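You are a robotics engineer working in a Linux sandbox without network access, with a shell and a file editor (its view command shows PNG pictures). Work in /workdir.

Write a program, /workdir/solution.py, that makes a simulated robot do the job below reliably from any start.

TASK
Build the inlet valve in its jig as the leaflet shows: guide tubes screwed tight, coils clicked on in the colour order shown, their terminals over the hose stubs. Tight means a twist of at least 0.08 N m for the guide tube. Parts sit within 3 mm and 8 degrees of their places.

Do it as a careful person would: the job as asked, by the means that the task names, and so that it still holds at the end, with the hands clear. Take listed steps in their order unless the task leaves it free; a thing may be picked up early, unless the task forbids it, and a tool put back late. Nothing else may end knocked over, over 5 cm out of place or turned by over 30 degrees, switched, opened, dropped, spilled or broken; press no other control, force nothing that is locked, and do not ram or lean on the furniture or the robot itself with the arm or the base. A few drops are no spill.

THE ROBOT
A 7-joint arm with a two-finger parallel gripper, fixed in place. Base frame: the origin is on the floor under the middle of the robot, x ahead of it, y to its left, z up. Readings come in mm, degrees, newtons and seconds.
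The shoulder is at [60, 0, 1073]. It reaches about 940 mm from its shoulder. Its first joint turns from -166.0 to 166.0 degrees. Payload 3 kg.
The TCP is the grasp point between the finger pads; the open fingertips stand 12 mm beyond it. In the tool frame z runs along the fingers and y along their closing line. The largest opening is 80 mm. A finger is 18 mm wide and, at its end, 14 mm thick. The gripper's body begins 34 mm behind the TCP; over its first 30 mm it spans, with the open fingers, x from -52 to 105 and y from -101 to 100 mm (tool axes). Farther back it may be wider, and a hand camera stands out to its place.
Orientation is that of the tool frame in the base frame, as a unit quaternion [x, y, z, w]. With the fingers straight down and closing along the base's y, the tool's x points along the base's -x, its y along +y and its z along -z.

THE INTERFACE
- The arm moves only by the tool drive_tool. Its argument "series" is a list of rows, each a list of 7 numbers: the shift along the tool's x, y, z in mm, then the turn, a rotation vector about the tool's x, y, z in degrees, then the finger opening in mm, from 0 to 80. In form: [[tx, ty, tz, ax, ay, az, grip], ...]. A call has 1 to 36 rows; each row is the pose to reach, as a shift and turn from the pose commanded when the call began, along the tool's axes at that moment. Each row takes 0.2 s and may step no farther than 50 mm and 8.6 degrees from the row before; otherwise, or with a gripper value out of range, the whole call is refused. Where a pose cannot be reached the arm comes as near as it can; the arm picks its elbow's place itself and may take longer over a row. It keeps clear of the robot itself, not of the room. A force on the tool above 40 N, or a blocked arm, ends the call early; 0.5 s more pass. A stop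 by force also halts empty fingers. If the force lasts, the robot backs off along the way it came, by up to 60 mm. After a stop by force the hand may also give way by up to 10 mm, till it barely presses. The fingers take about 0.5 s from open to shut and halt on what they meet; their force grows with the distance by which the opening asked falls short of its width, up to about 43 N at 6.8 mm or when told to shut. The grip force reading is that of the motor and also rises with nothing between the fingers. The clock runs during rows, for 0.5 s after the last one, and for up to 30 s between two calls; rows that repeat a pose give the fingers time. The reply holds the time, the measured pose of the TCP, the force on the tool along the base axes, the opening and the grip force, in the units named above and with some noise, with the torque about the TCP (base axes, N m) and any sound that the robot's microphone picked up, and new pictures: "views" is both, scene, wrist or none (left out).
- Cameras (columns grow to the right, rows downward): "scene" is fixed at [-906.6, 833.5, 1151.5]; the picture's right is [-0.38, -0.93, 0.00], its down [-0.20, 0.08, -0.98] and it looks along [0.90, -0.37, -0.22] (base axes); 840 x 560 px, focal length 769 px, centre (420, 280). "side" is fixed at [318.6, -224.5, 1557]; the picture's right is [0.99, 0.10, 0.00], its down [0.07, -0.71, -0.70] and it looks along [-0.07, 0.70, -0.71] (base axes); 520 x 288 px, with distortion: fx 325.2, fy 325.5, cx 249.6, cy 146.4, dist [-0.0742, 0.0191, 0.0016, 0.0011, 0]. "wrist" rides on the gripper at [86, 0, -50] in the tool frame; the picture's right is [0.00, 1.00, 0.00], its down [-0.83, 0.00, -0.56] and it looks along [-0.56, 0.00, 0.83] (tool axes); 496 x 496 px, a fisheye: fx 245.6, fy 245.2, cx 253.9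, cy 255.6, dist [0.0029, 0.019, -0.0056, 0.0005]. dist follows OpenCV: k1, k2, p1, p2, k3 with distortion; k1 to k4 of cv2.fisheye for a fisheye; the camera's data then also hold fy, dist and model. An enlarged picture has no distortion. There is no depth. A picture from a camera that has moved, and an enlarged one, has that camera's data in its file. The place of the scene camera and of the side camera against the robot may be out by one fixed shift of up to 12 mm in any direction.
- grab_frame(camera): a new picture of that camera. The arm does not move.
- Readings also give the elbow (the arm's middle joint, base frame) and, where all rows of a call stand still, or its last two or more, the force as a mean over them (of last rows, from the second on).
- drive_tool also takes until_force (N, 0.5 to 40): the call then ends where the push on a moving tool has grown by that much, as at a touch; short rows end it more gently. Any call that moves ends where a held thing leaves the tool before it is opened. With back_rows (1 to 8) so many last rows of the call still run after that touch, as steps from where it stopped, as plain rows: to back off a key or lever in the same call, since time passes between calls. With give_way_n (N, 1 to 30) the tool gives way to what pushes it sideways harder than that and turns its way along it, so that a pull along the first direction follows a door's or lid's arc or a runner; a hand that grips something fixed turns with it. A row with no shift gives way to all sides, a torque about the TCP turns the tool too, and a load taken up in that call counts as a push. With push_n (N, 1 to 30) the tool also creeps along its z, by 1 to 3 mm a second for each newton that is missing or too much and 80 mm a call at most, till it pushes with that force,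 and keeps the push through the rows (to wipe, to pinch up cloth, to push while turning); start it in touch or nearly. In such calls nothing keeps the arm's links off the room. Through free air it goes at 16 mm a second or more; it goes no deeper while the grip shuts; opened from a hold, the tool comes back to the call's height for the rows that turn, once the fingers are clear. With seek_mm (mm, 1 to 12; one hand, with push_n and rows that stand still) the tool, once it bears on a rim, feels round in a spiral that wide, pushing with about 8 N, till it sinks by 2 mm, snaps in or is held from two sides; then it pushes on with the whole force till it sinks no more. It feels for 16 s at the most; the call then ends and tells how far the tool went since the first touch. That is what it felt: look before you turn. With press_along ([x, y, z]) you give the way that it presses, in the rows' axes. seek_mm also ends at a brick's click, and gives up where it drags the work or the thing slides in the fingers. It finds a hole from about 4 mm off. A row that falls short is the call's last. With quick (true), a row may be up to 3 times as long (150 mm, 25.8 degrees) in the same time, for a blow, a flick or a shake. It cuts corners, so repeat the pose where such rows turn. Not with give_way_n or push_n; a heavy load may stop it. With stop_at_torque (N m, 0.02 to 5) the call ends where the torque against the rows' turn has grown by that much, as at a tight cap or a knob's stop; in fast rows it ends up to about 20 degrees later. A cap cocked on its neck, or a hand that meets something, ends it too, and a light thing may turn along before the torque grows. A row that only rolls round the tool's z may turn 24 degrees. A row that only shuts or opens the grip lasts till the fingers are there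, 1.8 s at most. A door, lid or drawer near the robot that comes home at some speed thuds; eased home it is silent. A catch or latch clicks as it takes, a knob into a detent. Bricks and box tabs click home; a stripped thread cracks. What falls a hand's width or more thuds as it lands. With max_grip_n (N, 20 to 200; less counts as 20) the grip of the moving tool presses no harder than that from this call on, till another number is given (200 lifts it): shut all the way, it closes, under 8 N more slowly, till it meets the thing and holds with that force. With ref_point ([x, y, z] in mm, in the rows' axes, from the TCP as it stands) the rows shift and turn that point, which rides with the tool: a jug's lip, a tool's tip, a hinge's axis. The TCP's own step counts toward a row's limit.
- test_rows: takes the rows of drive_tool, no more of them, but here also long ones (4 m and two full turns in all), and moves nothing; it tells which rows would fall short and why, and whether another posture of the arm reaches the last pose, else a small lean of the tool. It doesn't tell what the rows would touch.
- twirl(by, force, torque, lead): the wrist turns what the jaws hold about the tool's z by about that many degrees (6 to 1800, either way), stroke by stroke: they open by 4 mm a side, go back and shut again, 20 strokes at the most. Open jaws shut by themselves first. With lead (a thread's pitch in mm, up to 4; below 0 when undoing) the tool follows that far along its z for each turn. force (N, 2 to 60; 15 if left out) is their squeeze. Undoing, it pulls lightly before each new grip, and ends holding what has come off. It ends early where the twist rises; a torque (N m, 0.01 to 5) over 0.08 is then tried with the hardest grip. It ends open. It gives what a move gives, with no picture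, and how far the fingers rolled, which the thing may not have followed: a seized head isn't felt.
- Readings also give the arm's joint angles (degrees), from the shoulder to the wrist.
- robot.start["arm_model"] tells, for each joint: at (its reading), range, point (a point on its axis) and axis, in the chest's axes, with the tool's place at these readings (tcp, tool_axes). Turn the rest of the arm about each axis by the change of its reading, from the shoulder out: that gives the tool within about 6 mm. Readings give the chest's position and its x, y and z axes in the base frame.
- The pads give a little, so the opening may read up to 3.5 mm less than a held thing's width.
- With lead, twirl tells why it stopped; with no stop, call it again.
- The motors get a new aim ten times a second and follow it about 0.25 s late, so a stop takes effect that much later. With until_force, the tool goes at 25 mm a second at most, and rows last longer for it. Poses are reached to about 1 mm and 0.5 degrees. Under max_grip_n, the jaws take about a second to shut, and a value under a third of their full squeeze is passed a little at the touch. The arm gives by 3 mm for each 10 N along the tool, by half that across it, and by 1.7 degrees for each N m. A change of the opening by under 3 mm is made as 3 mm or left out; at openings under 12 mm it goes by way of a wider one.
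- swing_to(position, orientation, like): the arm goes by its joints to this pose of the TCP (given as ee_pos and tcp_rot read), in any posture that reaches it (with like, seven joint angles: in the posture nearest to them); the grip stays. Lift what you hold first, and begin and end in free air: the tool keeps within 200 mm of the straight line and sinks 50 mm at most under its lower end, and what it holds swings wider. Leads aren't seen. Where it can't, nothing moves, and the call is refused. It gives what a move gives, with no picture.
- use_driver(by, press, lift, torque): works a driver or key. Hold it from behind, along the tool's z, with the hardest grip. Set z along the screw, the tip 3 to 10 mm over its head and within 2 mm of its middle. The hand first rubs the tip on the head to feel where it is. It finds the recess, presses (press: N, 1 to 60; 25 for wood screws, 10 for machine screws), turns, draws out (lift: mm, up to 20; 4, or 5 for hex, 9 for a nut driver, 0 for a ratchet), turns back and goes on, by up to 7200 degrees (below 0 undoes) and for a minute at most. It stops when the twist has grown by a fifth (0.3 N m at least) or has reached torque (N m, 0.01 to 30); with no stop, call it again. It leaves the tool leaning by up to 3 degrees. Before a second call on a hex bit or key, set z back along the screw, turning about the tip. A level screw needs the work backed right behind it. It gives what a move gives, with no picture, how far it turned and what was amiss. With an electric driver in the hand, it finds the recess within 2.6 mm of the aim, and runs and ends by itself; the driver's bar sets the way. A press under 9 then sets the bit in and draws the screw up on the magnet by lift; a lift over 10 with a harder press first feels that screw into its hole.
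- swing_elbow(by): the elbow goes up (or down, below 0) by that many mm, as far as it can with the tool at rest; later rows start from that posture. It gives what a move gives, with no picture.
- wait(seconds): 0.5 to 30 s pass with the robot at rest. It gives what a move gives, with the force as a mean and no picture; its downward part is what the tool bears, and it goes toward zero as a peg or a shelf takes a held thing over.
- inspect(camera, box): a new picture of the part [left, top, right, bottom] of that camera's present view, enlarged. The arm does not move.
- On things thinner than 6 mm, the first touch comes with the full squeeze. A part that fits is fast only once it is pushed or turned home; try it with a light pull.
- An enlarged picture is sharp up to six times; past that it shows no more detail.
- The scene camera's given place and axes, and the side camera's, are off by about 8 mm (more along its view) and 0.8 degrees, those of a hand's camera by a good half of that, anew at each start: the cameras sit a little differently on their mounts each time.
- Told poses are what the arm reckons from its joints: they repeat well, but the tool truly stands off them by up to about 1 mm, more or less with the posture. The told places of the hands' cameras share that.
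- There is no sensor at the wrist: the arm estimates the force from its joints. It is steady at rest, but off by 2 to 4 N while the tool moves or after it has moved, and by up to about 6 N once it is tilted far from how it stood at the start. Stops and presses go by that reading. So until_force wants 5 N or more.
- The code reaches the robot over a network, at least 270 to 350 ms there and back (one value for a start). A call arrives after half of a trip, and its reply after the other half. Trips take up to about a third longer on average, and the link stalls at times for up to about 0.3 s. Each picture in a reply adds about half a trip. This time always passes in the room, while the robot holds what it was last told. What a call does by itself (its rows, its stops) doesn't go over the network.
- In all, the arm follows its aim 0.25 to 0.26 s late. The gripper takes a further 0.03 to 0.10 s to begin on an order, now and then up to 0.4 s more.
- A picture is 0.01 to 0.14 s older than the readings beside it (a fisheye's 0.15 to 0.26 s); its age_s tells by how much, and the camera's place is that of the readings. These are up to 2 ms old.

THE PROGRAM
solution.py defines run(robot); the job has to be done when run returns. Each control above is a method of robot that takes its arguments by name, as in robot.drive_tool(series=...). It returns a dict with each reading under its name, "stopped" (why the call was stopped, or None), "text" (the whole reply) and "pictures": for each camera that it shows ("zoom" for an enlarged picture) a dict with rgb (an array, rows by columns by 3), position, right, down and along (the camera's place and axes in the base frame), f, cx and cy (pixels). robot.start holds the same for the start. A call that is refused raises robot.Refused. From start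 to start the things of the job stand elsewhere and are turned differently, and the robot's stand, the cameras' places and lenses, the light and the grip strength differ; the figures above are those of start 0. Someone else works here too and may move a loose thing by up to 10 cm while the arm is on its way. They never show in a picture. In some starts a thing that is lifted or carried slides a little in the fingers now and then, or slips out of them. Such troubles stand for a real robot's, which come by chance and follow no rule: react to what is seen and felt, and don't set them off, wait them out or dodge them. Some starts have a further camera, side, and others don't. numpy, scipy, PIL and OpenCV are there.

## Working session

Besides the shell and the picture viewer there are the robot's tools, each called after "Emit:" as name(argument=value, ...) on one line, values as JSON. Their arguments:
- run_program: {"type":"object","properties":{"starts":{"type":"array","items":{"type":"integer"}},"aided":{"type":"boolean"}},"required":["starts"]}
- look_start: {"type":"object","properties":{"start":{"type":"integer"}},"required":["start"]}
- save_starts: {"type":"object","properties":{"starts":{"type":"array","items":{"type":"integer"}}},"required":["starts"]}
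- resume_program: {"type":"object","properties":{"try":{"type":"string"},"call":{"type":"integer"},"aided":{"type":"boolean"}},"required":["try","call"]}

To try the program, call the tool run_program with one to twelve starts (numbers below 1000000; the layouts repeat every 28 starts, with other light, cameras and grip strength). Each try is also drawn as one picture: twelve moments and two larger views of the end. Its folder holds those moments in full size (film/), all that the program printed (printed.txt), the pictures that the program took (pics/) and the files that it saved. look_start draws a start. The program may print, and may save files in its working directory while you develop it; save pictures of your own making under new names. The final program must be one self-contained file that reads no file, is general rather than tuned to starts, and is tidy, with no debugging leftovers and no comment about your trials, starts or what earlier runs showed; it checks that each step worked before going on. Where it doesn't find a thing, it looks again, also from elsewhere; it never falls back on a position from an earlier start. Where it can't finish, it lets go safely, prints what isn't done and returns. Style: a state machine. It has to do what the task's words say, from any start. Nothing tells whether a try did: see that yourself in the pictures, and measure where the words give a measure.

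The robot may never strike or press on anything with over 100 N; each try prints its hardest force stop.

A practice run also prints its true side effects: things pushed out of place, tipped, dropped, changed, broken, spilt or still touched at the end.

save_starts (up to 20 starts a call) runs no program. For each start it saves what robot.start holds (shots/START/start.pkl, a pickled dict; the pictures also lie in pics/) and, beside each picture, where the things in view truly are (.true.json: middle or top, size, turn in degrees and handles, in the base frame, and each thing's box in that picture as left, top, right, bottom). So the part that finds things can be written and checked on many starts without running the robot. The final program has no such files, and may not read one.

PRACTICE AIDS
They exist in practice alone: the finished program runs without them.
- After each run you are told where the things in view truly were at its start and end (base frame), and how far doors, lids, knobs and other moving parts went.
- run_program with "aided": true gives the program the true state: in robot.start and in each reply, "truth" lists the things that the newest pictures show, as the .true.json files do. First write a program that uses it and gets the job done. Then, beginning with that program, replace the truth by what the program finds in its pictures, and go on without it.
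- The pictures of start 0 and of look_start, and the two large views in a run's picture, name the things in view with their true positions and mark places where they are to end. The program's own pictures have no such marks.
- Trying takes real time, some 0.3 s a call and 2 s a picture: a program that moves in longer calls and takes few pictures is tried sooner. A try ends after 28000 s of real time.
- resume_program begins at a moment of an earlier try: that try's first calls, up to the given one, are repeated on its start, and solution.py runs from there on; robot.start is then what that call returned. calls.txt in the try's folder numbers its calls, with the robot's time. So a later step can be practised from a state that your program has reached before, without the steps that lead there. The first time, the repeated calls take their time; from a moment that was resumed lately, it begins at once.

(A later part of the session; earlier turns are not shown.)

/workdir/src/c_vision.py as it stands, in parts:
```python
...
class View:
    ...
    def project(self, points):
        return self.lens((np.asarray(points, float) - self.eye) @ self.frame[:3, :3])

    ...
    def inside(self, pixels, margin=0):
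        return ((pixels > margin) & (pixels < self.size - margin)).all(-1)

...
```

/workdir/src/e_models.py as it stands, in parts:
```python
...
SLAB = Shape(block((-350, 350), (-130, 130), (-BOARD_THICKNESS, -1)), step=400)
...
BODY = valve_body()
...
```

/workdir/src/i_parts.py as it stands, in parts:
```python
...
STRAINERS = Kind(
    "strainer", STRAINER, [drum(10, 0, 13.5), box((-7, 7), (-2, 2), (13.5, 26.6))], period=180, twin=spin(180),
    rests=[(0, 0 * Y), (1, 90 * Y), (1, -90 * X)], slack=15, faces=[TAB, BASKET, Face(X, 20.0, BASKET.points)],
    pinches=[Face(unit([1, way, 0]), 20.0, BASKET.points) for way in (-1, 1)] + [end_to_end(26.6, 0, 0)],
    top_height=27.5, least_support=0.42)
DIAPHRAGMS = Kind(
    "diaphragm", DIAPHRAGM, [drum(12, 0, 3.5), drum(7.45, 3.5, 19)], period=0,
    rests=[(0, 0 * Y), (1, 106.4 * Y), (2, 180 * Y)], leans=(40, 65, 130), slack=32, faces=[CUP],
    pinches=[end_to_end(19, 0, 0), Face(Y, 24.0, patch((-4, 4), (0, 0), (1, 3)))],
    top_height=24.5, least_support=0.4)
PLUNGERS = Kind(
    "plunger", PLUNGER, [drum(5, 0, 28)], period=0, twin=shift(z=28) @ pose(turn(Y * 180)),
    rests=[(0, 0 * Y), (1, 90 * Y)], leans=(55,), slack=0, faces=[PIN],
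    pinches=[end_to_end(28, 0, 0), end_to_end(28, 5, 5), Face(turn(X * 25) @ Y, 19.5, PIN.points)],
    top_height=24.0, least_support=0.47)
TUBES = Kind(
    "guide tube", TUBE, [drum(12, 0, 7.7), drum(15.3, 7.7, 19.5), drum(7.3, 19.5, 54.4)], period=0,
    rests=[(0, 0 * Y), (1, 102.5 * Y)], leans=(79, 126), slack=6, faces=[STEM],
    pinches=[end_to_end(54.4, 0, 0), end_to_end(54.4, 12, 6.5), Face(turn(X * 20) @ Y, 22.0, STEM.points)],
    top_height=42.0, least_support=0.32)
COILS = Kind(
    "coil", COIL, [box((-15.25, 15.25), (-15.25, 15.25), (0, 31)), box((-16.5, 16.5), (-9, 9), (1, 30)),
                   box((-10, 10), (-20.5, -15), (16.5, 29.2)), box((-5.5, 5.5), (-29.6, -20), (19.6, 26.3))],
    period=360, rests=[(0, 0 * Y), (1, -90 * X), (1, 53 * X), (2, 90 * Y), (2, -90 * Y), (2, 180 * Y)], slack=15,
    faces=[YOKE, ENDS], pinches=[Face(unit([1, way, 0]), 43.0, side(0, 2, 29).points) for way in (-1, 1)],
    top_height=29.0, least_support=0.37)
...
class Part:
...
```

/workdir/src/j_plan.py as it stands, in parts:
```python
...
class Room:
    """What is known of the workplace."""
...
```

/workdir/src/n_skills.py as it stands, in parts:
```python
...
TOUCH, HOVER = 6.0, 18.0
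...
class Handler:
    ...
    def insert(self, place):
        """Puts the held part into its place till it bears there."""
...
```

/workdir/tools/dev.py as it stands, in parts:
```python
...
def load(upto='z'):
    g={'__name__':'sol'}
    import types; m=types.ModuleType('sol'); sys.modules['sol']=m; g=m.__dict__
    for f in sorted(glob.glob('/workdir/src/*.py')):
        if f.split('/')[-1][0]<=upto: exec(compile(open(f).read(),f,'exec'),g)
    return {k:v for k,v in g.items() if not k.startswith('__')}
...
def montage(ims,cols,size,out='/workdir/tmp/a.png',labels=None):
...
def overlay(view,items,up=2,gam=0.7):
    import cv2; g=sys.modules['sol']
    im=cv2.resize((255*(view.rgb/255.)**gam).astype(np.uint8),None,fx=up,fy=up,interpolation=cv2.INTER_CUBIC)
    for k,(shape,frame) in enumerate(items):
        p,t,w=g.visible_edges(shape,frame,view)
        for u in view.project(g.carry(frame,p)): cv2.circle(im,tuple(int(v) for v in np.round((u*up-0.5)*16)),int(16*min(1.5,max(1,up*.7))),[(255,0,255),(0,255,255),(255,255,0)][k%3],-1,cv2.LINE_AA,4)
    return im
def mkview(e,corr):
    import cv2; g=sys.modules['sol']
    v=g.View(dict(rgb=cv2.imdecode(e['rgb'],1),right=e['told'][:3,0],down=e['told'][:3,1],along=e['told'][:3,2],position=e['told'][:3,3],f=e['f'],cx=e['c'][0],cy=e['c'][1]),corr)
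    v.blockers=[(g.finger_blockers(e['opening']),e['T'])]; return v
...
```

Emit:
run_program(starts=[58,65], aided=true)

```text
start 58: the program ran to its end; ended at 1362 s after 596 calls; force stops 0; side effects: none; picture: runs/019_start58/film.png
truly, at the start (base frame, mm): diaphragm middle [383.0, 291.0, 764.0], turned 121.0 degrees; plunger middle [587.0, 528.0, 768.0], turned -57.0 degrees; diaphragm middle [570.0, 354.0, 764.0], turned -148.0 degrees; plunger middle [400.0, 460.0, 768.0], turned 97.0 degrees; diaphragm middle [505.0, 615.0, 750.0], turned 86.0 degrees; plunger middle [392.0, 336.0, 768.0], turned 2.0 degrees; inlet strainer middle [352.0, 162.0, 753.0], turned -42.0 degrees; guide tube middle [471.0, 5.0, 767.0], turned -158.0 degrees; red coil middle [569.0, 227.0, 769.0], turned 21.0 degrees; guide tube middle [498.0, -139.0, 753.0], turned -167.0 degrees; blue coil middle [370.0, -21.0, 769.0], turned -103.0 degrees; guide tube middle [393.0, 105.0, 767.0], turned 5.0 degrees; green coil middle [414.0, 398.0, 769.0], turned 62.0 degrees
truly, at the end (base frame, mm): diaphragm middle [499.0, 275.0, 786.0], turned 120.0 degrees; plunger middle [499.0, 175.0, 802.0], turned -57.0 degrees; diaphragm middle [499.0, 225.0, 786.0], turned -172.0 degrees; plunger middle [499.0, 224.0, 802.0], turned 45.0 degrees; diaphragm middle [500.0, 175.0, 786.0], turned 32.0 degrees; inlet strainer middle [500.0, 324.0, 801.0], turned -90.0 degrees; guide tube middle [500.0, 225.0, 808.0], turned -60.0 degrees; red coil middle [492.0, 275.0, 816.0], turned -90.0 degrees; guide tube middle [500.0, 175.0, 808.0], turned 104.0 degrees; blue coil middle [492.0, 225.0, 816.0], turned -90.0 degrees; guide tube middle [500.0, 275.0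, 808.0], turned 112.0 degrees; green coil middle [492.0, 175.0, 816.0], turned -90.0 degrees; inlet valve body middle [491.0, 250.0, 778.0], turned -90.0 degrees; inlet valve board middle [500.0, 250.0, 751.0], turned -90.0 degrees; inlet valve leaflet middle [768.0, 317.0, 873.0], turned -92.0 degrees
truly, parts that move: clear tape end turns from 0 (shut) to 140 (open) degrees: 0 at the start, 0 to 0 on the way, 0 at the end; orange gun brake knob turns from 0 (shut) to 180 (open) degrees: 0 at the start, 0 to 0 on the way, 0 at the end; orange gun hub turns from 0 (shut) to 360 (open) degrees: -0 at the start, -0 to -0 on the way, -0 at the end
 13: the force on the tool changed by as much as was asked; the commanded pose now lies on the row's line, as far along as the tool got | heard snap F [0.9 2.4 1.8] at [-24.2   0.1  74.9] open 31.8 {}
   pressed 26 [-25.1   -0.02  46.03] True [0.9 2.4 1.8]
   body [-0.28  0.21 -0.27] -0.05 0.47 #162
   misfit [0.9 0.9] [-0.37  0.04  0.85] [0.5 0.1 0.7] 2 sup 0.61
Done: red coil on seat 1
[1192] GRASP coil [ 270.4 -131.8   15.3] tilt 0 lean 0 w 33 (real 681)
   refit 2 [ 0.25 -0.32  0.11] 0.0 [0.66 0.65] #164
   in hand [-0.71 -0.    0.39] -0.6 sup 0.64 open 32.2 #165
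   in hand [-0.06 -0.    0.12] -0.6 sup 0.6 open 32.2 #166
   body [ 0.07 -0.54  0.65] -0.1 0.52 #167
   inserted [-0.05  0.42  1.29] F [-0.6  1.7  4.2]
[1229] CLICK  (real 701)
      [1232] stop: stopped in row 13: the force on the tool changed by as much as was asked; the commanded pose now lies on the row's line, as far along as the tool got | heard snap F [-0.8  1.9  3.6] at [25.7 -0.5 75.5] open 31.8 {}
   pressed 26 [24.97  0.36 45.89] True [-0.8  1.9  3.6]
   body [ 0.31  0.19 -0.03] -0.15 0.48 #169
   misfit [0.3 0.7] [-0.09 -0.09  0.26] [ 0.2 -0.6  0.4] 2 sup 0.64
Done: blue coil on seat 2
[1243] GRASP coil [-149.2  -85.    15.5] tilt 0 lean 0 w 33 (real 712)
   refit 2 [-0.38 -0.4   0.22] 0.2 [0.65 0.53] #171
   in hand [ 0.14 -0.   -0.18] -0.1 sup 0.5 open 31.8 #172
   in hand [ 0.44 -0.   -0.03] 0.6 sup 0.56 open 31.8 #173
INSERT: the valve body isn't where it was
[1274] RECOVER  (real 727)
   in hand [ 0.34 -0.   -0.16] 0.2 sup 0.54 open 31.8 #175
   locate green coil [-159.8 -107.7   15.5] -> True [-160.2 -107.1   15.5] tilt 0 sup [0.64, 0.58] #178
[1305] GRASP coil [-160.2 -107.1   15.5] tilt 0 lean 0 w 33 (real 744)
   refit 2 [ 0.26 -0.26 -0.14] 0.8 [0.71 0.62] #180
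   in hand [-0.34 -0.   -0.2 ] -0.1 sup 0.59 open 32.2 #181
   in hand [-0.72  0.    0.42] -0.5 sup 0.61 open 31.8 #182
   body [-0.34 -0.18 -0.15] 0.16 0.49 #183
   inserted [-0.37  0.08  1.  ] F [0.3 0.9 2.7]
[1342] CLICK  (real 761)
      [1345] stop: stopped in row 12: the force on the tool changed by as much as was asked; the commanded pose now lies on the row's line, as far along as the tool got | heard snap F [-1.3  0.7  3.3] at [75.6 -1.  75.5] open 31.8 {}
   pressed 26 [74.93 -0.52 46.1 ] True [-1.3  0.7  3.3]
   body [-0.18  0.16 -0.26] -0.01 0.56 #185
   misfit [0.3 0.8] [-0.04  0.05  0.31] [0.7 0.1 0.4] 2 sup 0.66
Done: green coil on seat 3
[1356] FINISH  (real 771)
END [1362] real 772 cpu 79 pics 185

start 65: the program ran to its end; ended at 1472 s after 665 calls; force stops 0; side effects: none; picture: runs/019_start65/film.png
truly, at the start (base frame, mm): diaphragm middle [71.0, 669.0, 764.0], turned 158.0 degrees; plunger middle [186.0, 838.0, 768.0], turned 103.0 degrees; diaphragm middle [260.0, 447.0, 764.0], turned 88.0 degrees; plunger middle [186.0, 781.0, 768.0], turned -177.0 degrees; diaphragm middle [204.0, 486.0, 764.0], turned -34.0 degrees; plunger middle [241.0, 805.0, 754.0], turned 19.0 degrees; inlet strainer middle [136.0, 763.0, 767.0], turned 75.0 degrees; guide tube middle [601.0, 421.0, 767.0], turned 92.0 degrees; red coil middle [480.0, 532.0, 769.0], turned 99.0 degrees; guide tube middle [296.0, 352.0, 758.0], turned -146.0 degrees; blue coil middle [548.0, 330.0, 769.0], turned 126.0 degrees; guide tube middle [472.0, 234.0, 767.0], turned -86.0 degrees; green coil middle [441.0, 417.0, 769.0], turned 74.0 degrees; inlet valve body middle [312.0, 524.0, 778.0], turned -45.0 degrees; inlet valve board middle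 [318.0, 530.0, 751.0], turned -45.0 degrees; inlet valve leaflet middle [503.0, 766.0, 873.0], turned -37.0 degrees
truly, at the end (base frame, mm): diaphragm middle [371.0, 478.0, 786.0], turned 103.0 degrees; plunger middle [371.0, 478.0, 802.0], turned 164.0 degrees; diaphragm middle [301.0, 548.0, 786.0], turned 88.0 degrees; plunger middle [301.0, 548.0, 802.0], turned 146.0 degrees; diaphragm middle [336.0, 513.0, 786.0], turned -83.0 degrees; plunger middle [336.0, 513.0, 802.0], turned -38.0 degrees; inlet strainer middle [265.0, 583.0, 801.0], turned 136.0 degrees; guide tube middle [300.0, 548.0, 808.0], turned 8.0 degrees; red coil middle [295.0, 543.0, 816.0], turned -45.0 degrees; guide tube middle [371.0, 477.0, 808.0], turned -53.0 degrees; blue coil middle [330.0, 507.0, 816.0], turned -45.0 degrees; guide tube middle [335.0, 513.0, 808.0], turned 9.0 degrees; green coil middle [365.0, 472.0, 816.0], turned -45.0 degrees; inlet valve body middle [312.0, 524.0, 778.0], turned -45.0 degrees; inlet valve board middle [318.0, 530.0, 751.0], turned -45.0 degrees; inlet valve leaflet middle [503.0, 766.0, 873.0], turned -37.0 degrees
truly, parts that move: orange gun brake knob turns from 0 (shut) to 180 (open) degrees: 0 at the start, 0 to 0 on the way, 0 at the end
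] -0.4 sup 0.63 open 32.2 #189
   in hand [-0.12  0.    0.02] 0.6 sup 0.48 open 32.2 #190
   body [ 0.38 -0.52  0.56] 0.22 0.5 #191
   inserted [-0.    0.17  0.73] F [ 1.4 -1.1  3.6]
[1349] CLICK  (real 821)
      [1352] stop: stopped in row 14: the force on the tool changed by as much as was asked; the commanded pose now lies on the row's line, as far along as the tool got | heard snap F [ 0.6 -1.5  2.6] at [-24.5  -0.4  74.8] open 32.2 {}
   pressed 26 [-25.1    0.14  45.33] True [ 0.6 -1.5  2.6]
   body [-0.23 -0.47 -0.02] -0.23 0.49 #193
   misfit [0.6 1. ] [-0.32 -0.41  0.19] [-0.6 -0.5  0.6] 2 sup 0.58
Done: red coil on seat 1
[1364] GRASP coil [304.   23.6  15.5] tilt 0 lean 0 w 33 (real 831)
   refit 2 [-0.22  0.11  0.18] 0.1 [0.65 0.55] #195
   in hand [ 0.43 -0.   -0.33] 0.7 sup 0.47 open 32.2 #196
   in hand [-1.18  0.    0.62] -0.3 sup 0.54 open 32.2 #197
   body [ 0.19 -0.08 -0.25] 0.49 0.45 #198
   inserted [-0.34  0.18  2.1 ] F [ 1.6 -1.3  6.2]
[1400] CLICK  (real 852)
      [1404] stop: stopped in row 14: the force on the tool changed by as much as was asked; the commanded pose now lies on the row's line, as far along as the tool got | heard snap F [ 1.9 -0.9  3.5] at [25.6 -0.1 74.6] open 32.2 {}
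   pressed 26 [25.11  0.51 46.3 ] True [ 1.9 -0.9  3.5]
   body [-0.12  0.39 -0.1 ] -0.5 0.57 #200
   misfit [0.4 0.8] [-0.17 -0.14  0.38] [-0.3 -0.3  0.6] 2 sup 0.61
Done: blue coil on seat 2
[1415] GRASP coil [166.7   8.3  15.5] tilt 0 lean 0 w 33 (real 862)
   refit 2 [-0.54 -0.11  0.05] 0.1 [0.68 0.59] #202
   in hand [-0.21 -0.    0.17] -0.1 sup 0.55 open 32.2 #203
   in hand [-1.5   0.    1.35] -1.9 sup 0.5 open 32.2 #204
   body [-0.47  0.48  0.43] 0.14 0.62 #205
      [1451] stop: stopped in row 21: the force on the tool changed by as much as was asked; the commanded pose now lies on the row's line, as far along as the tool got | heard None F [0.4 0.4 4.3] at [75.1  0.1 76.2] open 32.2 {}
   inserted [0.14 0.16 1.52] F [0.4 0.4 4.3]
[1451] CLICK  (real 885)
      [1455] stop: stopped in row 15: the force on the tool changed by as much as was asked; the commanded pose now lies on the row's line, as far along as the tool got | heard snap F [ 0.2 -0.2  5.4] at [75.2  0.2 74.8] open 32.2 {}
   pressed 26 [75.26  0.33 46.12] True [ 0.2 -0.2  5.4]
   body [-0.46  0.31 -0.01] -0.21 0.55 #207
   misfit [0.5 0.8] [-0.38 -0.1   0.3 ] [ 0.2 -0.3  0.7] 2 sup 0.63
Done: green coil on seat 3
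[1467] FINISH  (real 897)
END [1472] real 899 cpu 75 pics 207
```

View /workdir/runs/019_start58/film.png

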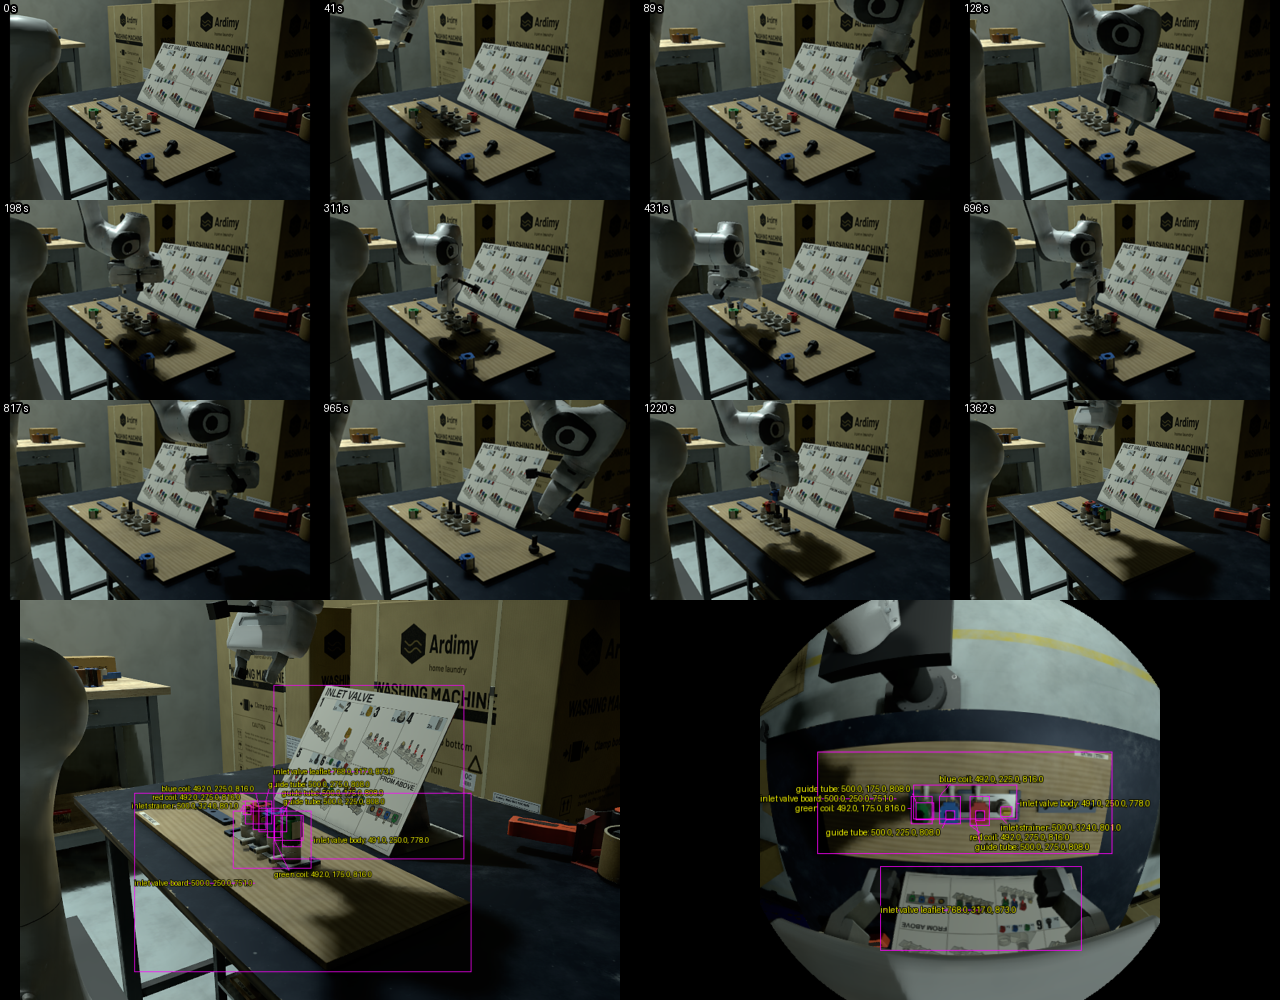

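```bash
cd /workdir && sed 's/stopped in row [0-9]*: the force on the tool changed by as much as was asked; the commanded pose now lies on the row.s line, as far along as the tool got/TOUCH/' runs/019_start58/printed.txt | cut -c1-220 | head -190
```

```text
[0] FIND_BOARD  (real 0)
[6] CALIBRATE  (real 5)
[28] READ_LEAFLET  (real 14)
[37] SURVEY  (real 16)
  sweep 10 [-344.  -92.    0.] [('coil', 'red', 1), ('coil', 'blue', 1), ('coil', 'green', 1), ('strainer', 'yellow', 1), ('guide tube', None, 3), ('diaphragm', None, 3), ('plunger', None, 3)]
   locate red coil [23.8 67.3 15.2] -> True [23.3 68.5 15.5] tilt 0 sup [0.65, 0.61] #34
   locate blue coil [ 271.3 -131.2   15.6] -> True [ 270.4 -131.8   15.3] tilt 0 sup [0.62] #36
   locate green coil [-148.8  -85.8   14.8] -> True [-149.2  -85.    15.5] tilt 0 sup [0.54] #38
   locate yellow strainer [  87.6 -148.4   -0.9] -> True [  87.  -148.7   -0.7] tilt 0 sup [0.65] #40
   locate  guide tube [244.6 -30.9  12.5] -> True [244.3 -30.2  12.6] tilt 102 sup [0.58] #42
   locate  guide tube [ 145.1 -107.7   11.6] -> True [ 143.9 -107.5   12.6] tilt 102 sup [0.51] #44
   locate  guide tube [388.5  -4.1  -1.7] -> True [389.1  -4.6  -1.8] tilt 101 sup [0.5] #46
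   locate  diaphragm [ -41.8 -116.6   10.1] -> True [ -41.7 -116.5    9.5] tilt 0 sup [0.72] #48
   locate  diaphragm [-103.4   71.5    9.6] -> True [-103.8   71.1    9.5] tilt 0 sup [0.75] #50
   locate  diaphragm [-364.6    7.7   -4.6] -> True [-365.2    7.8   -4.5] tilt 0 sup [0.55] #52
   locate  plunger [ -87.4 -108.3   14. ] -> True [ -87.1 -106.8   14. ] tilt 0 sup [0.63] #54
   locate  plunger [-278.5   89.4   13.5] -> True [-277.7   88.9   14. ] tilt 0 sup [0.84] #56
   locate  plunger [-210.8  -98.8   14. ] -> True [-211.   -98.6   14. ] tilt 0 sup [0.87] #58
[229] GRASP strainer [  87.  -148.7   -0.7] tilt 0 lean 0 w 4 (real 111)
   refit 2 [ 0.59 -0.01  0.61] 1.6 [0.67 0.83] #60
   in hand [-1.07  0.    0.32] -1.1 sup 0.48 open 3.0 #61
   in hand [-2.26  0.    1.29] -2.2 sup 0.77 open 3.0 #62
   body [-0.38  0.55 -0.33] -0.13 0.72 #63
      [260] stop: TOUCH | heard None F [ 1.1 -0.5  1.4] at [-75.9   1.2  73.6] open 3.0 {}
   FEEL from [-75.9   1.2  73.6]
      [263] stop: stopped in row 3: it sank and bears again, or is held from two sides; the commanded pose is now the measured one | heard None F [0.4 2.  2. ] at [-74.6   0.9  61.6] open 3.0 {}
   FEEL to [-74.6   0.9  61.6] went since the first touch: [-0.2, -1.0, -11.7] chest position: [0.0, -0.0, 1072.8] chest axes: [[1.0, 0.0, 0.0], [0.0, 1.0, 0.0], [0.0, 0.0, 1.0]] stopped in row 3: it sank and bears again
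   inserted [1.44 0.34 1.16] F [0.4 2.  2. ]
[263] CLICK  (real 128)
      [267] stop: TOUCH | heard None F [-0.8  1.6  3.3] at [-75.3   1.3  61.7] open 3.0 {}
   pressed 26 [-74.3    0.71  35.06] False [-0.8  1.6  3.3]
      [271] stop: TOUCH | heard None F [-0.4 -0.1  6.5] at [-75.5   1.5  61.7] open 3.0 {}
   pressed 33 [-74.5    0.91  35.06] False [-0.4 -0.1  6.5]
   body [0.16 0.56 0.06] -0.11 0.63 #65
   misfit [1.2 2.4] [-0.86  0.56  0.58] [ 0.7  2.2 -0.6] 2 sup 0.68
Done: yellow strainer in the inlet
[283] GRASP diaphragm [ -41.7 -116.5    9.5] tilt 0 lean 0 w 15 (real 141)
   refit 2 [0.08 0.28 0.17] 0.0 [0.8  0.83] #67
   in hand [-1.19  0.    0.22] -2.8 sup 0.61 open 14.1 #68
   in hand [-2.33  0.    1.28] 0.5 sup 0.67 open 14.1 #69
   body [-0.42 -0.37  0.33] 0.22 0.65 #70
      [314] stop: TOUCH | heard None F [-0.4  1.4  1.4] at [-25.9   0.9  56.7] open 14.1 {}
   FEEL from [-25.9   0.9  56.7]
      [317] stop: stopped in row 3: it sank and bears again, or is held from two sides; the commanded pose is now the measured one | heard None F [0.1 1.  1.3] at [-25.2   1.1  47.5] open 14.1 {}
   FEEL to [-25.2   1.1  47.5] l went since the first touch: [0.3, -0.6, -9.0] chest position: [0.0, -0.0, 1072.8] chest axes: [[1.0, 0.0, 0.0], [0.0, 1.0, 0.0], [0.0, 0.0, 1.0]] stopped in row 3: it sank and bears again
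   inserted [ 0.59  0.46 -0.33] F [0.1 1.  1.3]
   body [ 0.13  0.15 -0.22] -0.05 0.64 #72
   misfit [0.7 0.2] [0.17 0.53 0.44] [0.1 0.1 1.9] 2 sup 0.7
Done: diaphragm on seat 1
[328] GRASP diaphragm [-103.8   71.1    9.5] tilt 0 lean 0 w 15 (real 162)
   refit 2 [-0.21  0.06  0.06] 0.0 [0.77 0.78] #74
   in hand [-1.29 -0.    0.36] -2.9 sup 0.54 open 14.1 #75
   in hand [-2.42 -0.    1.32] 0.1 sup 0.63 open 14.1 #76
   body [-0.16 -0.51 -0.34] 0.11 0.65 #77
      [359] stop: TOUCH | heard None F [-0.2  0.7  1.9] at [24.8  0.2 56.2] open 14.1 {}
   FEEL from [24.8  0.2 56.2]
      [362] stop: stopped in row 3: it sank and bears again, or is held from two sides; the commanded pose is now the measured one | heard None F [0.7 1.5 3.4] at [24.6 -0.4 47.2] open 14.1 {}
   FEEL to [24.6 -0.4 47.2] l went since the first touch: [-0.9, 0.1, -8.9] chest position: [0.0, -0.0, 1072.8] chest axes: [[1.0, 0.0, 0.0], [0.0, 1.0, 0.0], [0.0, 0.0, 1.0]] stopped in row 3: it sank and bears again, o
   inserted [ 0.23 -0.58 -0.05] F [0.7 1.5 3.4]
   body [0.09 0.17 0.28] -0.08 0.61 #79
   misfit [0.6 0.4] [-0.13 -0.37  0.46] [ 0.4 -0.   2.2] 2 sup 0.72
Done: diaphragm on seat 2
[374] GRASP diaphragm [-365.2    7.8   -4.5] tilt 0 lean 0 w 15 (real 183)
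   refit 2 [-0.08  0.08  0.32] 0.0 [0.75 0.82] #81
   in hand [-1.24 -0.    0.73] 0.4 sup 0.74 open 14.1 #82
   in hand [-0.92  0.    0.48] -0.9 sup 0.7 open 14.1 #83
   body [-0.08 -0.24 -0.05] 0.08 0.56 #84
      [409] stop: TOUCH | heard None F [-0.8  0.6  3.1] at [73.9  0.5 47.2] open 14.1 {}
   inserted [-0.36 -0.01  0.18] F [-0.8  0.6  3.1]
   body [ 0.25 -0.14  0.2 ] -0.19 0.57 #86
   misfit [0.8 0.9] [-0.14  0.19  0.78] [ 0.4 -0.8  4.4] 2 sup 0.69
Done: diaphragm on seat 3
[420] GRASP plunger [ -87.1 -106.8   14. ] tilt 0 lean 0 w 10 (real 202)
   refit 2 [ 0.01 -0.5   0.21] 0.0 [0.93 0.87] #88
   in hand [-0.9  -0.    0.81] 0.4 sup 0.72 open 9.2 #89
   in hand [-0.05  0.   -0.  ] -0.2 sup 0.74 open 9.2 #90
   body [0.07 0.45 0.03] -0.07 0.63 #91
   inserted [-0.5   0.07  0.17] F [-0.7  0.6  4.2]
   body [ 0.2   0.23 -0.03] 0.15 0.62 #93
   misfit [0.4 0.5] [-0.12 -0.17  0.33] [ 0.1 -0.5 -3.9] 2 sup 0.75
Done: plunger on seat 1
[462] GRASP plunger [-211.   -98.6   14. ] tilt 0 lean 0 w 10 (real 219)
   refit 2 [ 0.38 -0.24  0.38] 0.0 [0.92 0.92] #95
   in hand [-0.68 -0.    0.56] 0.3 sup 0.81 open 9.2 #96
   in hand [-0.35 -0.    0.17] -0.0 sup 0.72 open 9.2 #97
   body [-0.14 -0.39  0.12] -0.03 0.58 #98
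      [496] stop: TOUCH | heard None F [0.9 1.  3.5] at [25.1  0.8 58.2] open 9.2 {}
   inserted [0.36 0.35 0.05] F [0.9 1.  3.5]
   body [0.13 0.06 0.05] -0.09 0.61 #100
   misfit [0.5 0.2] [0.37 0.09 0.29] [ 0.1 -0.2  3. ] 2 sup 0.77
Done: plunger on seat 2
[508] GRASP plunger [-277.7   88.9   14. ] tilt 0 lean 0 w 10 (real 237)
   refit 2 [-0.04 -0.64  0.15] 0.0 [0.68 0.91] #102
   in hand [-0.2  -0.   -0.11] -0.7 sup 0.74 open 9.2 #103
   in hand [-0.27  0.    0.23] 0.6 sup 0.78 open 9.2 #104
   body [ 0.3  -0.55 -0.35] -0.13 0.59 #105
   inserted [-0.44  0.45  0.22] F [0.1 1.3 3.7]
   body [-0.44 -0.12  0.35] 0.26 0.62 #107
   misfit [0.5 0.5] [0.07 0.07 0.45] [ 0.  -0.5  3.3] 2 sup 0.8
Done: plunger on seat 3
[551] RESTAGE guide tube [ 143.9 -107.5   12.6] tilt 102 lean 24 w 15 to tilt 0 (real 257)
   refit 1 [-0.53  1.48  0.  ] 1.8 [0.23] #108
RESTAGE: the guide tube isn't where it was
[564] RECOVER  (real 260)
   locate  guide tube [ 143.9 -107.5   12.6] -> True [ 142.1 -107.7   12.6] tilt 102 sup [0.52] #110
[571] RESTAGE guide tube [ 142.1 -107.7   12.6] tilt 102 lean 24 w 15 to tilt 0 (real 265)
   refit 1 [-1.05  0.05  0.  ] 0.4 [0.72] #111
   in hand [ 2.65 -0.   -1.78] 0.7 sup 0.41 open 14.1 #112
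   swing refused
   swing refused
   in hand [-0.84  0.    0.37] -0.0 sup 0.55 open 14.1 #113
   locate  guide tube [  -0.1 -107.8   27.1] -> True [  -0.8 -108.3   27.1] tilt 0 sup [0.6] #115
[614] GRASP guide tube [  -0.8 -108.3   27.1] tilt 0 lean 0 w 15 (real 287)
   refit 2 [ 0.21 -0.18  0.29] 0.0 [0.72 0.56] #117
   in hand [-0.21 -0.    0.47] -0.1 sup 0.56 open 14.8 #118
   in hand [ 0.65 -0.   -0.47] -0.7 sup 0.57 open 14.8 #119
   body [ 0.17  1.04 -0.24] 0.04 0.64 #120
   inserted [-0.04 -0.29  5.25] F [-0.3  0.8  4.8]
[647] TIGHTEN  (real 303)
      [729] stop: the twist at the wrist rose to the torque asked for | heard None F [ 0.9  0.9 -0.3] at [-24.5  -0.5  71.9] open 24.8 {'fingers rolled': 347.0, 'strokes': 4}
   body [ 0.65 -0.43 -0.04] -0.39 0.47 #122
   misfit [0.4 0.4] [ 0.18 -0.35  0.09] [-0.4 -0.   2.3] 2 sup 0.66
Done: guide tube on seat 1
[739] RESTAGE guide tube [244.3 -30.2  12.6] tilt 102 lean 24 w 15 to tilt 0 (real 359)
   refit 2 [ 0.8  -2.25  0.12] 1.5 [0.65 0.6 ] #124
   in hand [ 0. -0. -0.] 0.0 sup 0.0 open 14.1 #125
   swing refused
   swing refused
   swing refused
   in hand [-1.16  0.    0.77] 0.3 sup 0.62 open 14.1 #126
      [783] stop: TOUCH | heard None F [0.8 0.1 0.8] at [329.3 102.4  50.3] open 14.1 {}
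   locate  guide tube [320.4 104.1  27.1] -> True [320.2 104.   27.1] tilt 0 sup [0.64] #128
[794] GRASP guide tube [320.2 104.   27.1] tilt 0 lean 0 w 15 (real 391)
   refit 2 [0.23 0.08 0.12] 0.0 [0.64 0.69] #130
   in hand [-0.94  0.    0.35] 0.3 sup 0.46 open 14.4 #131
   in hand [-0.5 -0.   0.3] 0.2 sup 0.53 open 14.4 #132
   body [-0.38 -0.42 -0.13] 0.18 0.75 #133
   inserted [-0.19 -0.64  5.25] F [-0.6  1.1  4.2]
[829] TIGHTEN  (real 413)
      [903] stop: the twist at the wrist rose to the torque asked for | heard None F [-0.3  1.  -0.6] at [25.2 -1.  69.6] open 24.4 {'fingers rolled': 352.0, 'strokes': 4}
   body [ 0.39 -0.35  0.17] -0.01 0.48 #135
   misfit [0.3 0.4] [ 0.27  0.13 -0.01] [ 0.1 -0.4  3.8] 2 sup 0.69
Done: guide tube on seat 2
[913] RESTAGE guide tube [389.1  -4.6  -1.8] tilt 101 lean 23 w 15 to tilt 0 (real 487)
   refit 2 [-0.04  0.39  0.55] 0.8 [0.48 0.62] #137
   in hand [ 1.37  0.   -0.38] 1.5 sup 0.38 open 14.4 #138
   in hand [-4.06 -0.    0.94] -3.4 sup 0.58 open 14.1 #139
   SLID
   locate  guide tube [319.8  69.8  27.1] -> True [320.3  69.7  27.1] tilt 0 sup [0.59] #141
[969] GRASP guide tube [320.3  69.7  27.1] tilt 0 lean 0 w 15 (real 517)
   refit 2 [-0.24 -0.02  0.59] 0.0 [0.66 0.71] #143
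   in hand [-1.39 -0.    1.07] 0.1 sup 0.47 open 14.4 #144
   in hand [-0.62 -0.    0.34] 0.1 sup 0.57 open 14.4 #145
   body [ 0.04 -0.2   0.08] 0.14 0.68 #146
      [1002] stop: TOUCH | heard None F [-1.7  1.3  3. ] at [75.6 -0.9 74.3] open 14.4 {}
   inserted [ 0.11 -0.35  5.56] F [-1.7  1.3  3. ]
[1002] TIGHTEN  (real 537)
      [1077] stop: the twist at the wrist rose to the torque asked for | heard None F [-1.1  0.1  0.2] at [76.1 -0.6 71.4] open 24.4 {'fingers rolled': 322.0, 'strokes': 4}
   body [-0.11 -0.39 -0.1 ] 0.36 0.46 #148
   misfit [0.7 0.6] [ 0.51 -0.44  0.1 ] [-0.4 -0.4 -2.7] 2 sup 0.68
Done: guide tube on seat 3
[1086] RESTAGE coil [23.3 68.5 15.5] tilt 0 lean 18 w 43 to tilt 0 (real 621)
   refit 2 [ 0.14 -0.27  0.18] 0.2 [0.57 0.68] #150
   in hand [-0.86  0.    0.87] -0.0 sup 0.7 open 42.2 #151
   in hand [-0.4  -0.    0.33] -0.0 sup 0.67 open 42.2 #152
      [1126] stop: TOUCH | heard None F [0.7 0.5 1.1] at [-43.   99.5  26.2] open 42.2 {}
   locate red coil [-40.1 104.3  15.5] -> True [-40.6 104.1  15.5] tilt 0 sup [0.65, 0.66] #155
[1139] GRASP coil [-40.6 104.1  15.5] tilt 0 lean 0 w 33 (real 649)
   refit 2 [ 0.    0.19 -0.33] 0.1 [0.71 0.59] #157
   in hand [-0.39 -0.   -0.21] -0.5 sup 0.55 open 31.8 #158
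   in hand [-0.15  0.    0.18] -0.3 sup 0.54 open 31.8 #159
   body [0.43 0.67 0.02] -0.21 0.61 #160
   inserted [-0.26  0.29  1.23] F [0.5 3.  2.4]
[1177] CLICK  (real 670)
      [1180] stop: TOUCH | heard snap F [0.9 2.4 1.8] at [-24.2   0.1  74.9] open 31.8 {}
   pressed 26 [-25.1   -0.02  46.03] True [0.9 2.4 1.8]
   body [-0.28  0.21 -0.27] -0.05 0.47 #162
   misfit [0.9 0.9] [-0.37  0.04  0.85] [0.5 0.1 0.7] 2 sup 0.61
Done: red coil on seat 1
[1192] GRASP coil [ 270.4 -131.8   15.3] tilt 0 lean 0 w 33 (real 681)
   refit 2 [ 0.25 -0.32  0.11] 0.0 [0.66 0.65] #164
   in hand [-0.71 -0.    0.39] -0.6 sup 0.64 open 32.2 #165
   in hand [-0.06 -0.    0.12] -0.6 sup 0.6 open 32.2 #166
   body [ 0.07 -0.54  0.65] -0.1 0.52 #167
   inserted [-0.05  0.42  1.29] F [-0.6  1.7  4.2]
[1229] CLICK  (real 701)
      [1232] stop: TOUCH | heard snap F [-0.8  1.9  3.6] at [25.7 -0.5 75.5] open 31.8 {}
   pressed 26 [24.97  0.36 45.89] True [-0.8  1.9  3.6]
   body [ 0.31  0.19 -0.03] -0.15 0.48 #169
   misfit [0.3 0.7] [-0.09 -0.09  0.26] [ 0.2 -0.6  0.4] 2 sup 0.64
```

```bash
cd /workdir && cat > tools/lg.py <<'EOF'
import sys,glob,pickle
sys.path.insert(0,'/workdir/tools')
from dev import *
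g=load(); globals().update(g)
KN={k.name:k for k in (STRAINERS,DIAPHRAGMS,PLUNGERS,TUBES,COILS)}
def rundir(start): return sorted(glob.glob(f'/workdir/runs/*_start{start}'))[-1]
def getlog(start): return pickle.load(open(rundir(start)+'/log.pkl','rb'))
def room_of(e):
    room=Room(e['board']); room.body=e['body']; room.leaflet=e['leaflet']
    room.parts=[Part(KN[n],F,None,fitted) for n,F,fitted,cur in e['parts']]; room.current=next((p for p,q in zip(room.parts,e['parts']) if q[3]),None); return room
def view_of(e,without_current=True):
    v=mkview(e,e['corr']); room=room_of(e)
    v.blockers+=[(p.kind.shape,p.frame) for p in room.parts if not (without_current and p is room.current) and v.inside(v.project(p.middle),-150)]+[(BODY,e['body']),(SLAB,e['board'])]
    return v
def show(start,ns,cols=5,size=380,body=False,plain=False):
    L=getlog(start); ims=[]; lab=[]
    for n in ns:
        e=L[n-1]; v=view_of(e); room=room_of(e); items=[]
        if e['held']: items.append((KN[e['held'][0]].shape,e['T']@e['held'][1]))
        elif room.current: items.append((room.current.kind.shape,room.current.frame))
        if body: items.append((BODY,e['body']))
        ims.append(overlay(v,[] if plain else items,up=1,gam=0.6)); lab.append(f"{n} {e['tag'][:40]}")
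    montage(ims,cols,size,labels=lab)
if __name__=='__main__':
    a=sys.argv[1:]; fl={k:True for k in ('body','plain') if k in a}; a=[x for x in a if x not in fl]
    show(int(a[0]),[int(x) for x in a[1:]],**fl)
EOF
cat > tools/pl.sh <<'EOF'
#!/bin/bash
f=$(ls -d /workdir/runs/*_start$1 | tail -1)/printed.txt
sed 's/stopped in row [0-9]*: the force on the tool changed by as much as was asked; the commanded pose now lies on the row.s line, as far along as the tool got/TOUCH/; s/chest position.*stopped/stopped/; s/; the commanded pose is now the measured one//' $f | cut -c1-${W:-200}
EOF
chmod +x tools/pl.sh; python3 tools/lg.py 58 61 62 68 69 108 112 125 138 139 174 160 167 121 122 183 body
```

```text
(no output)
```

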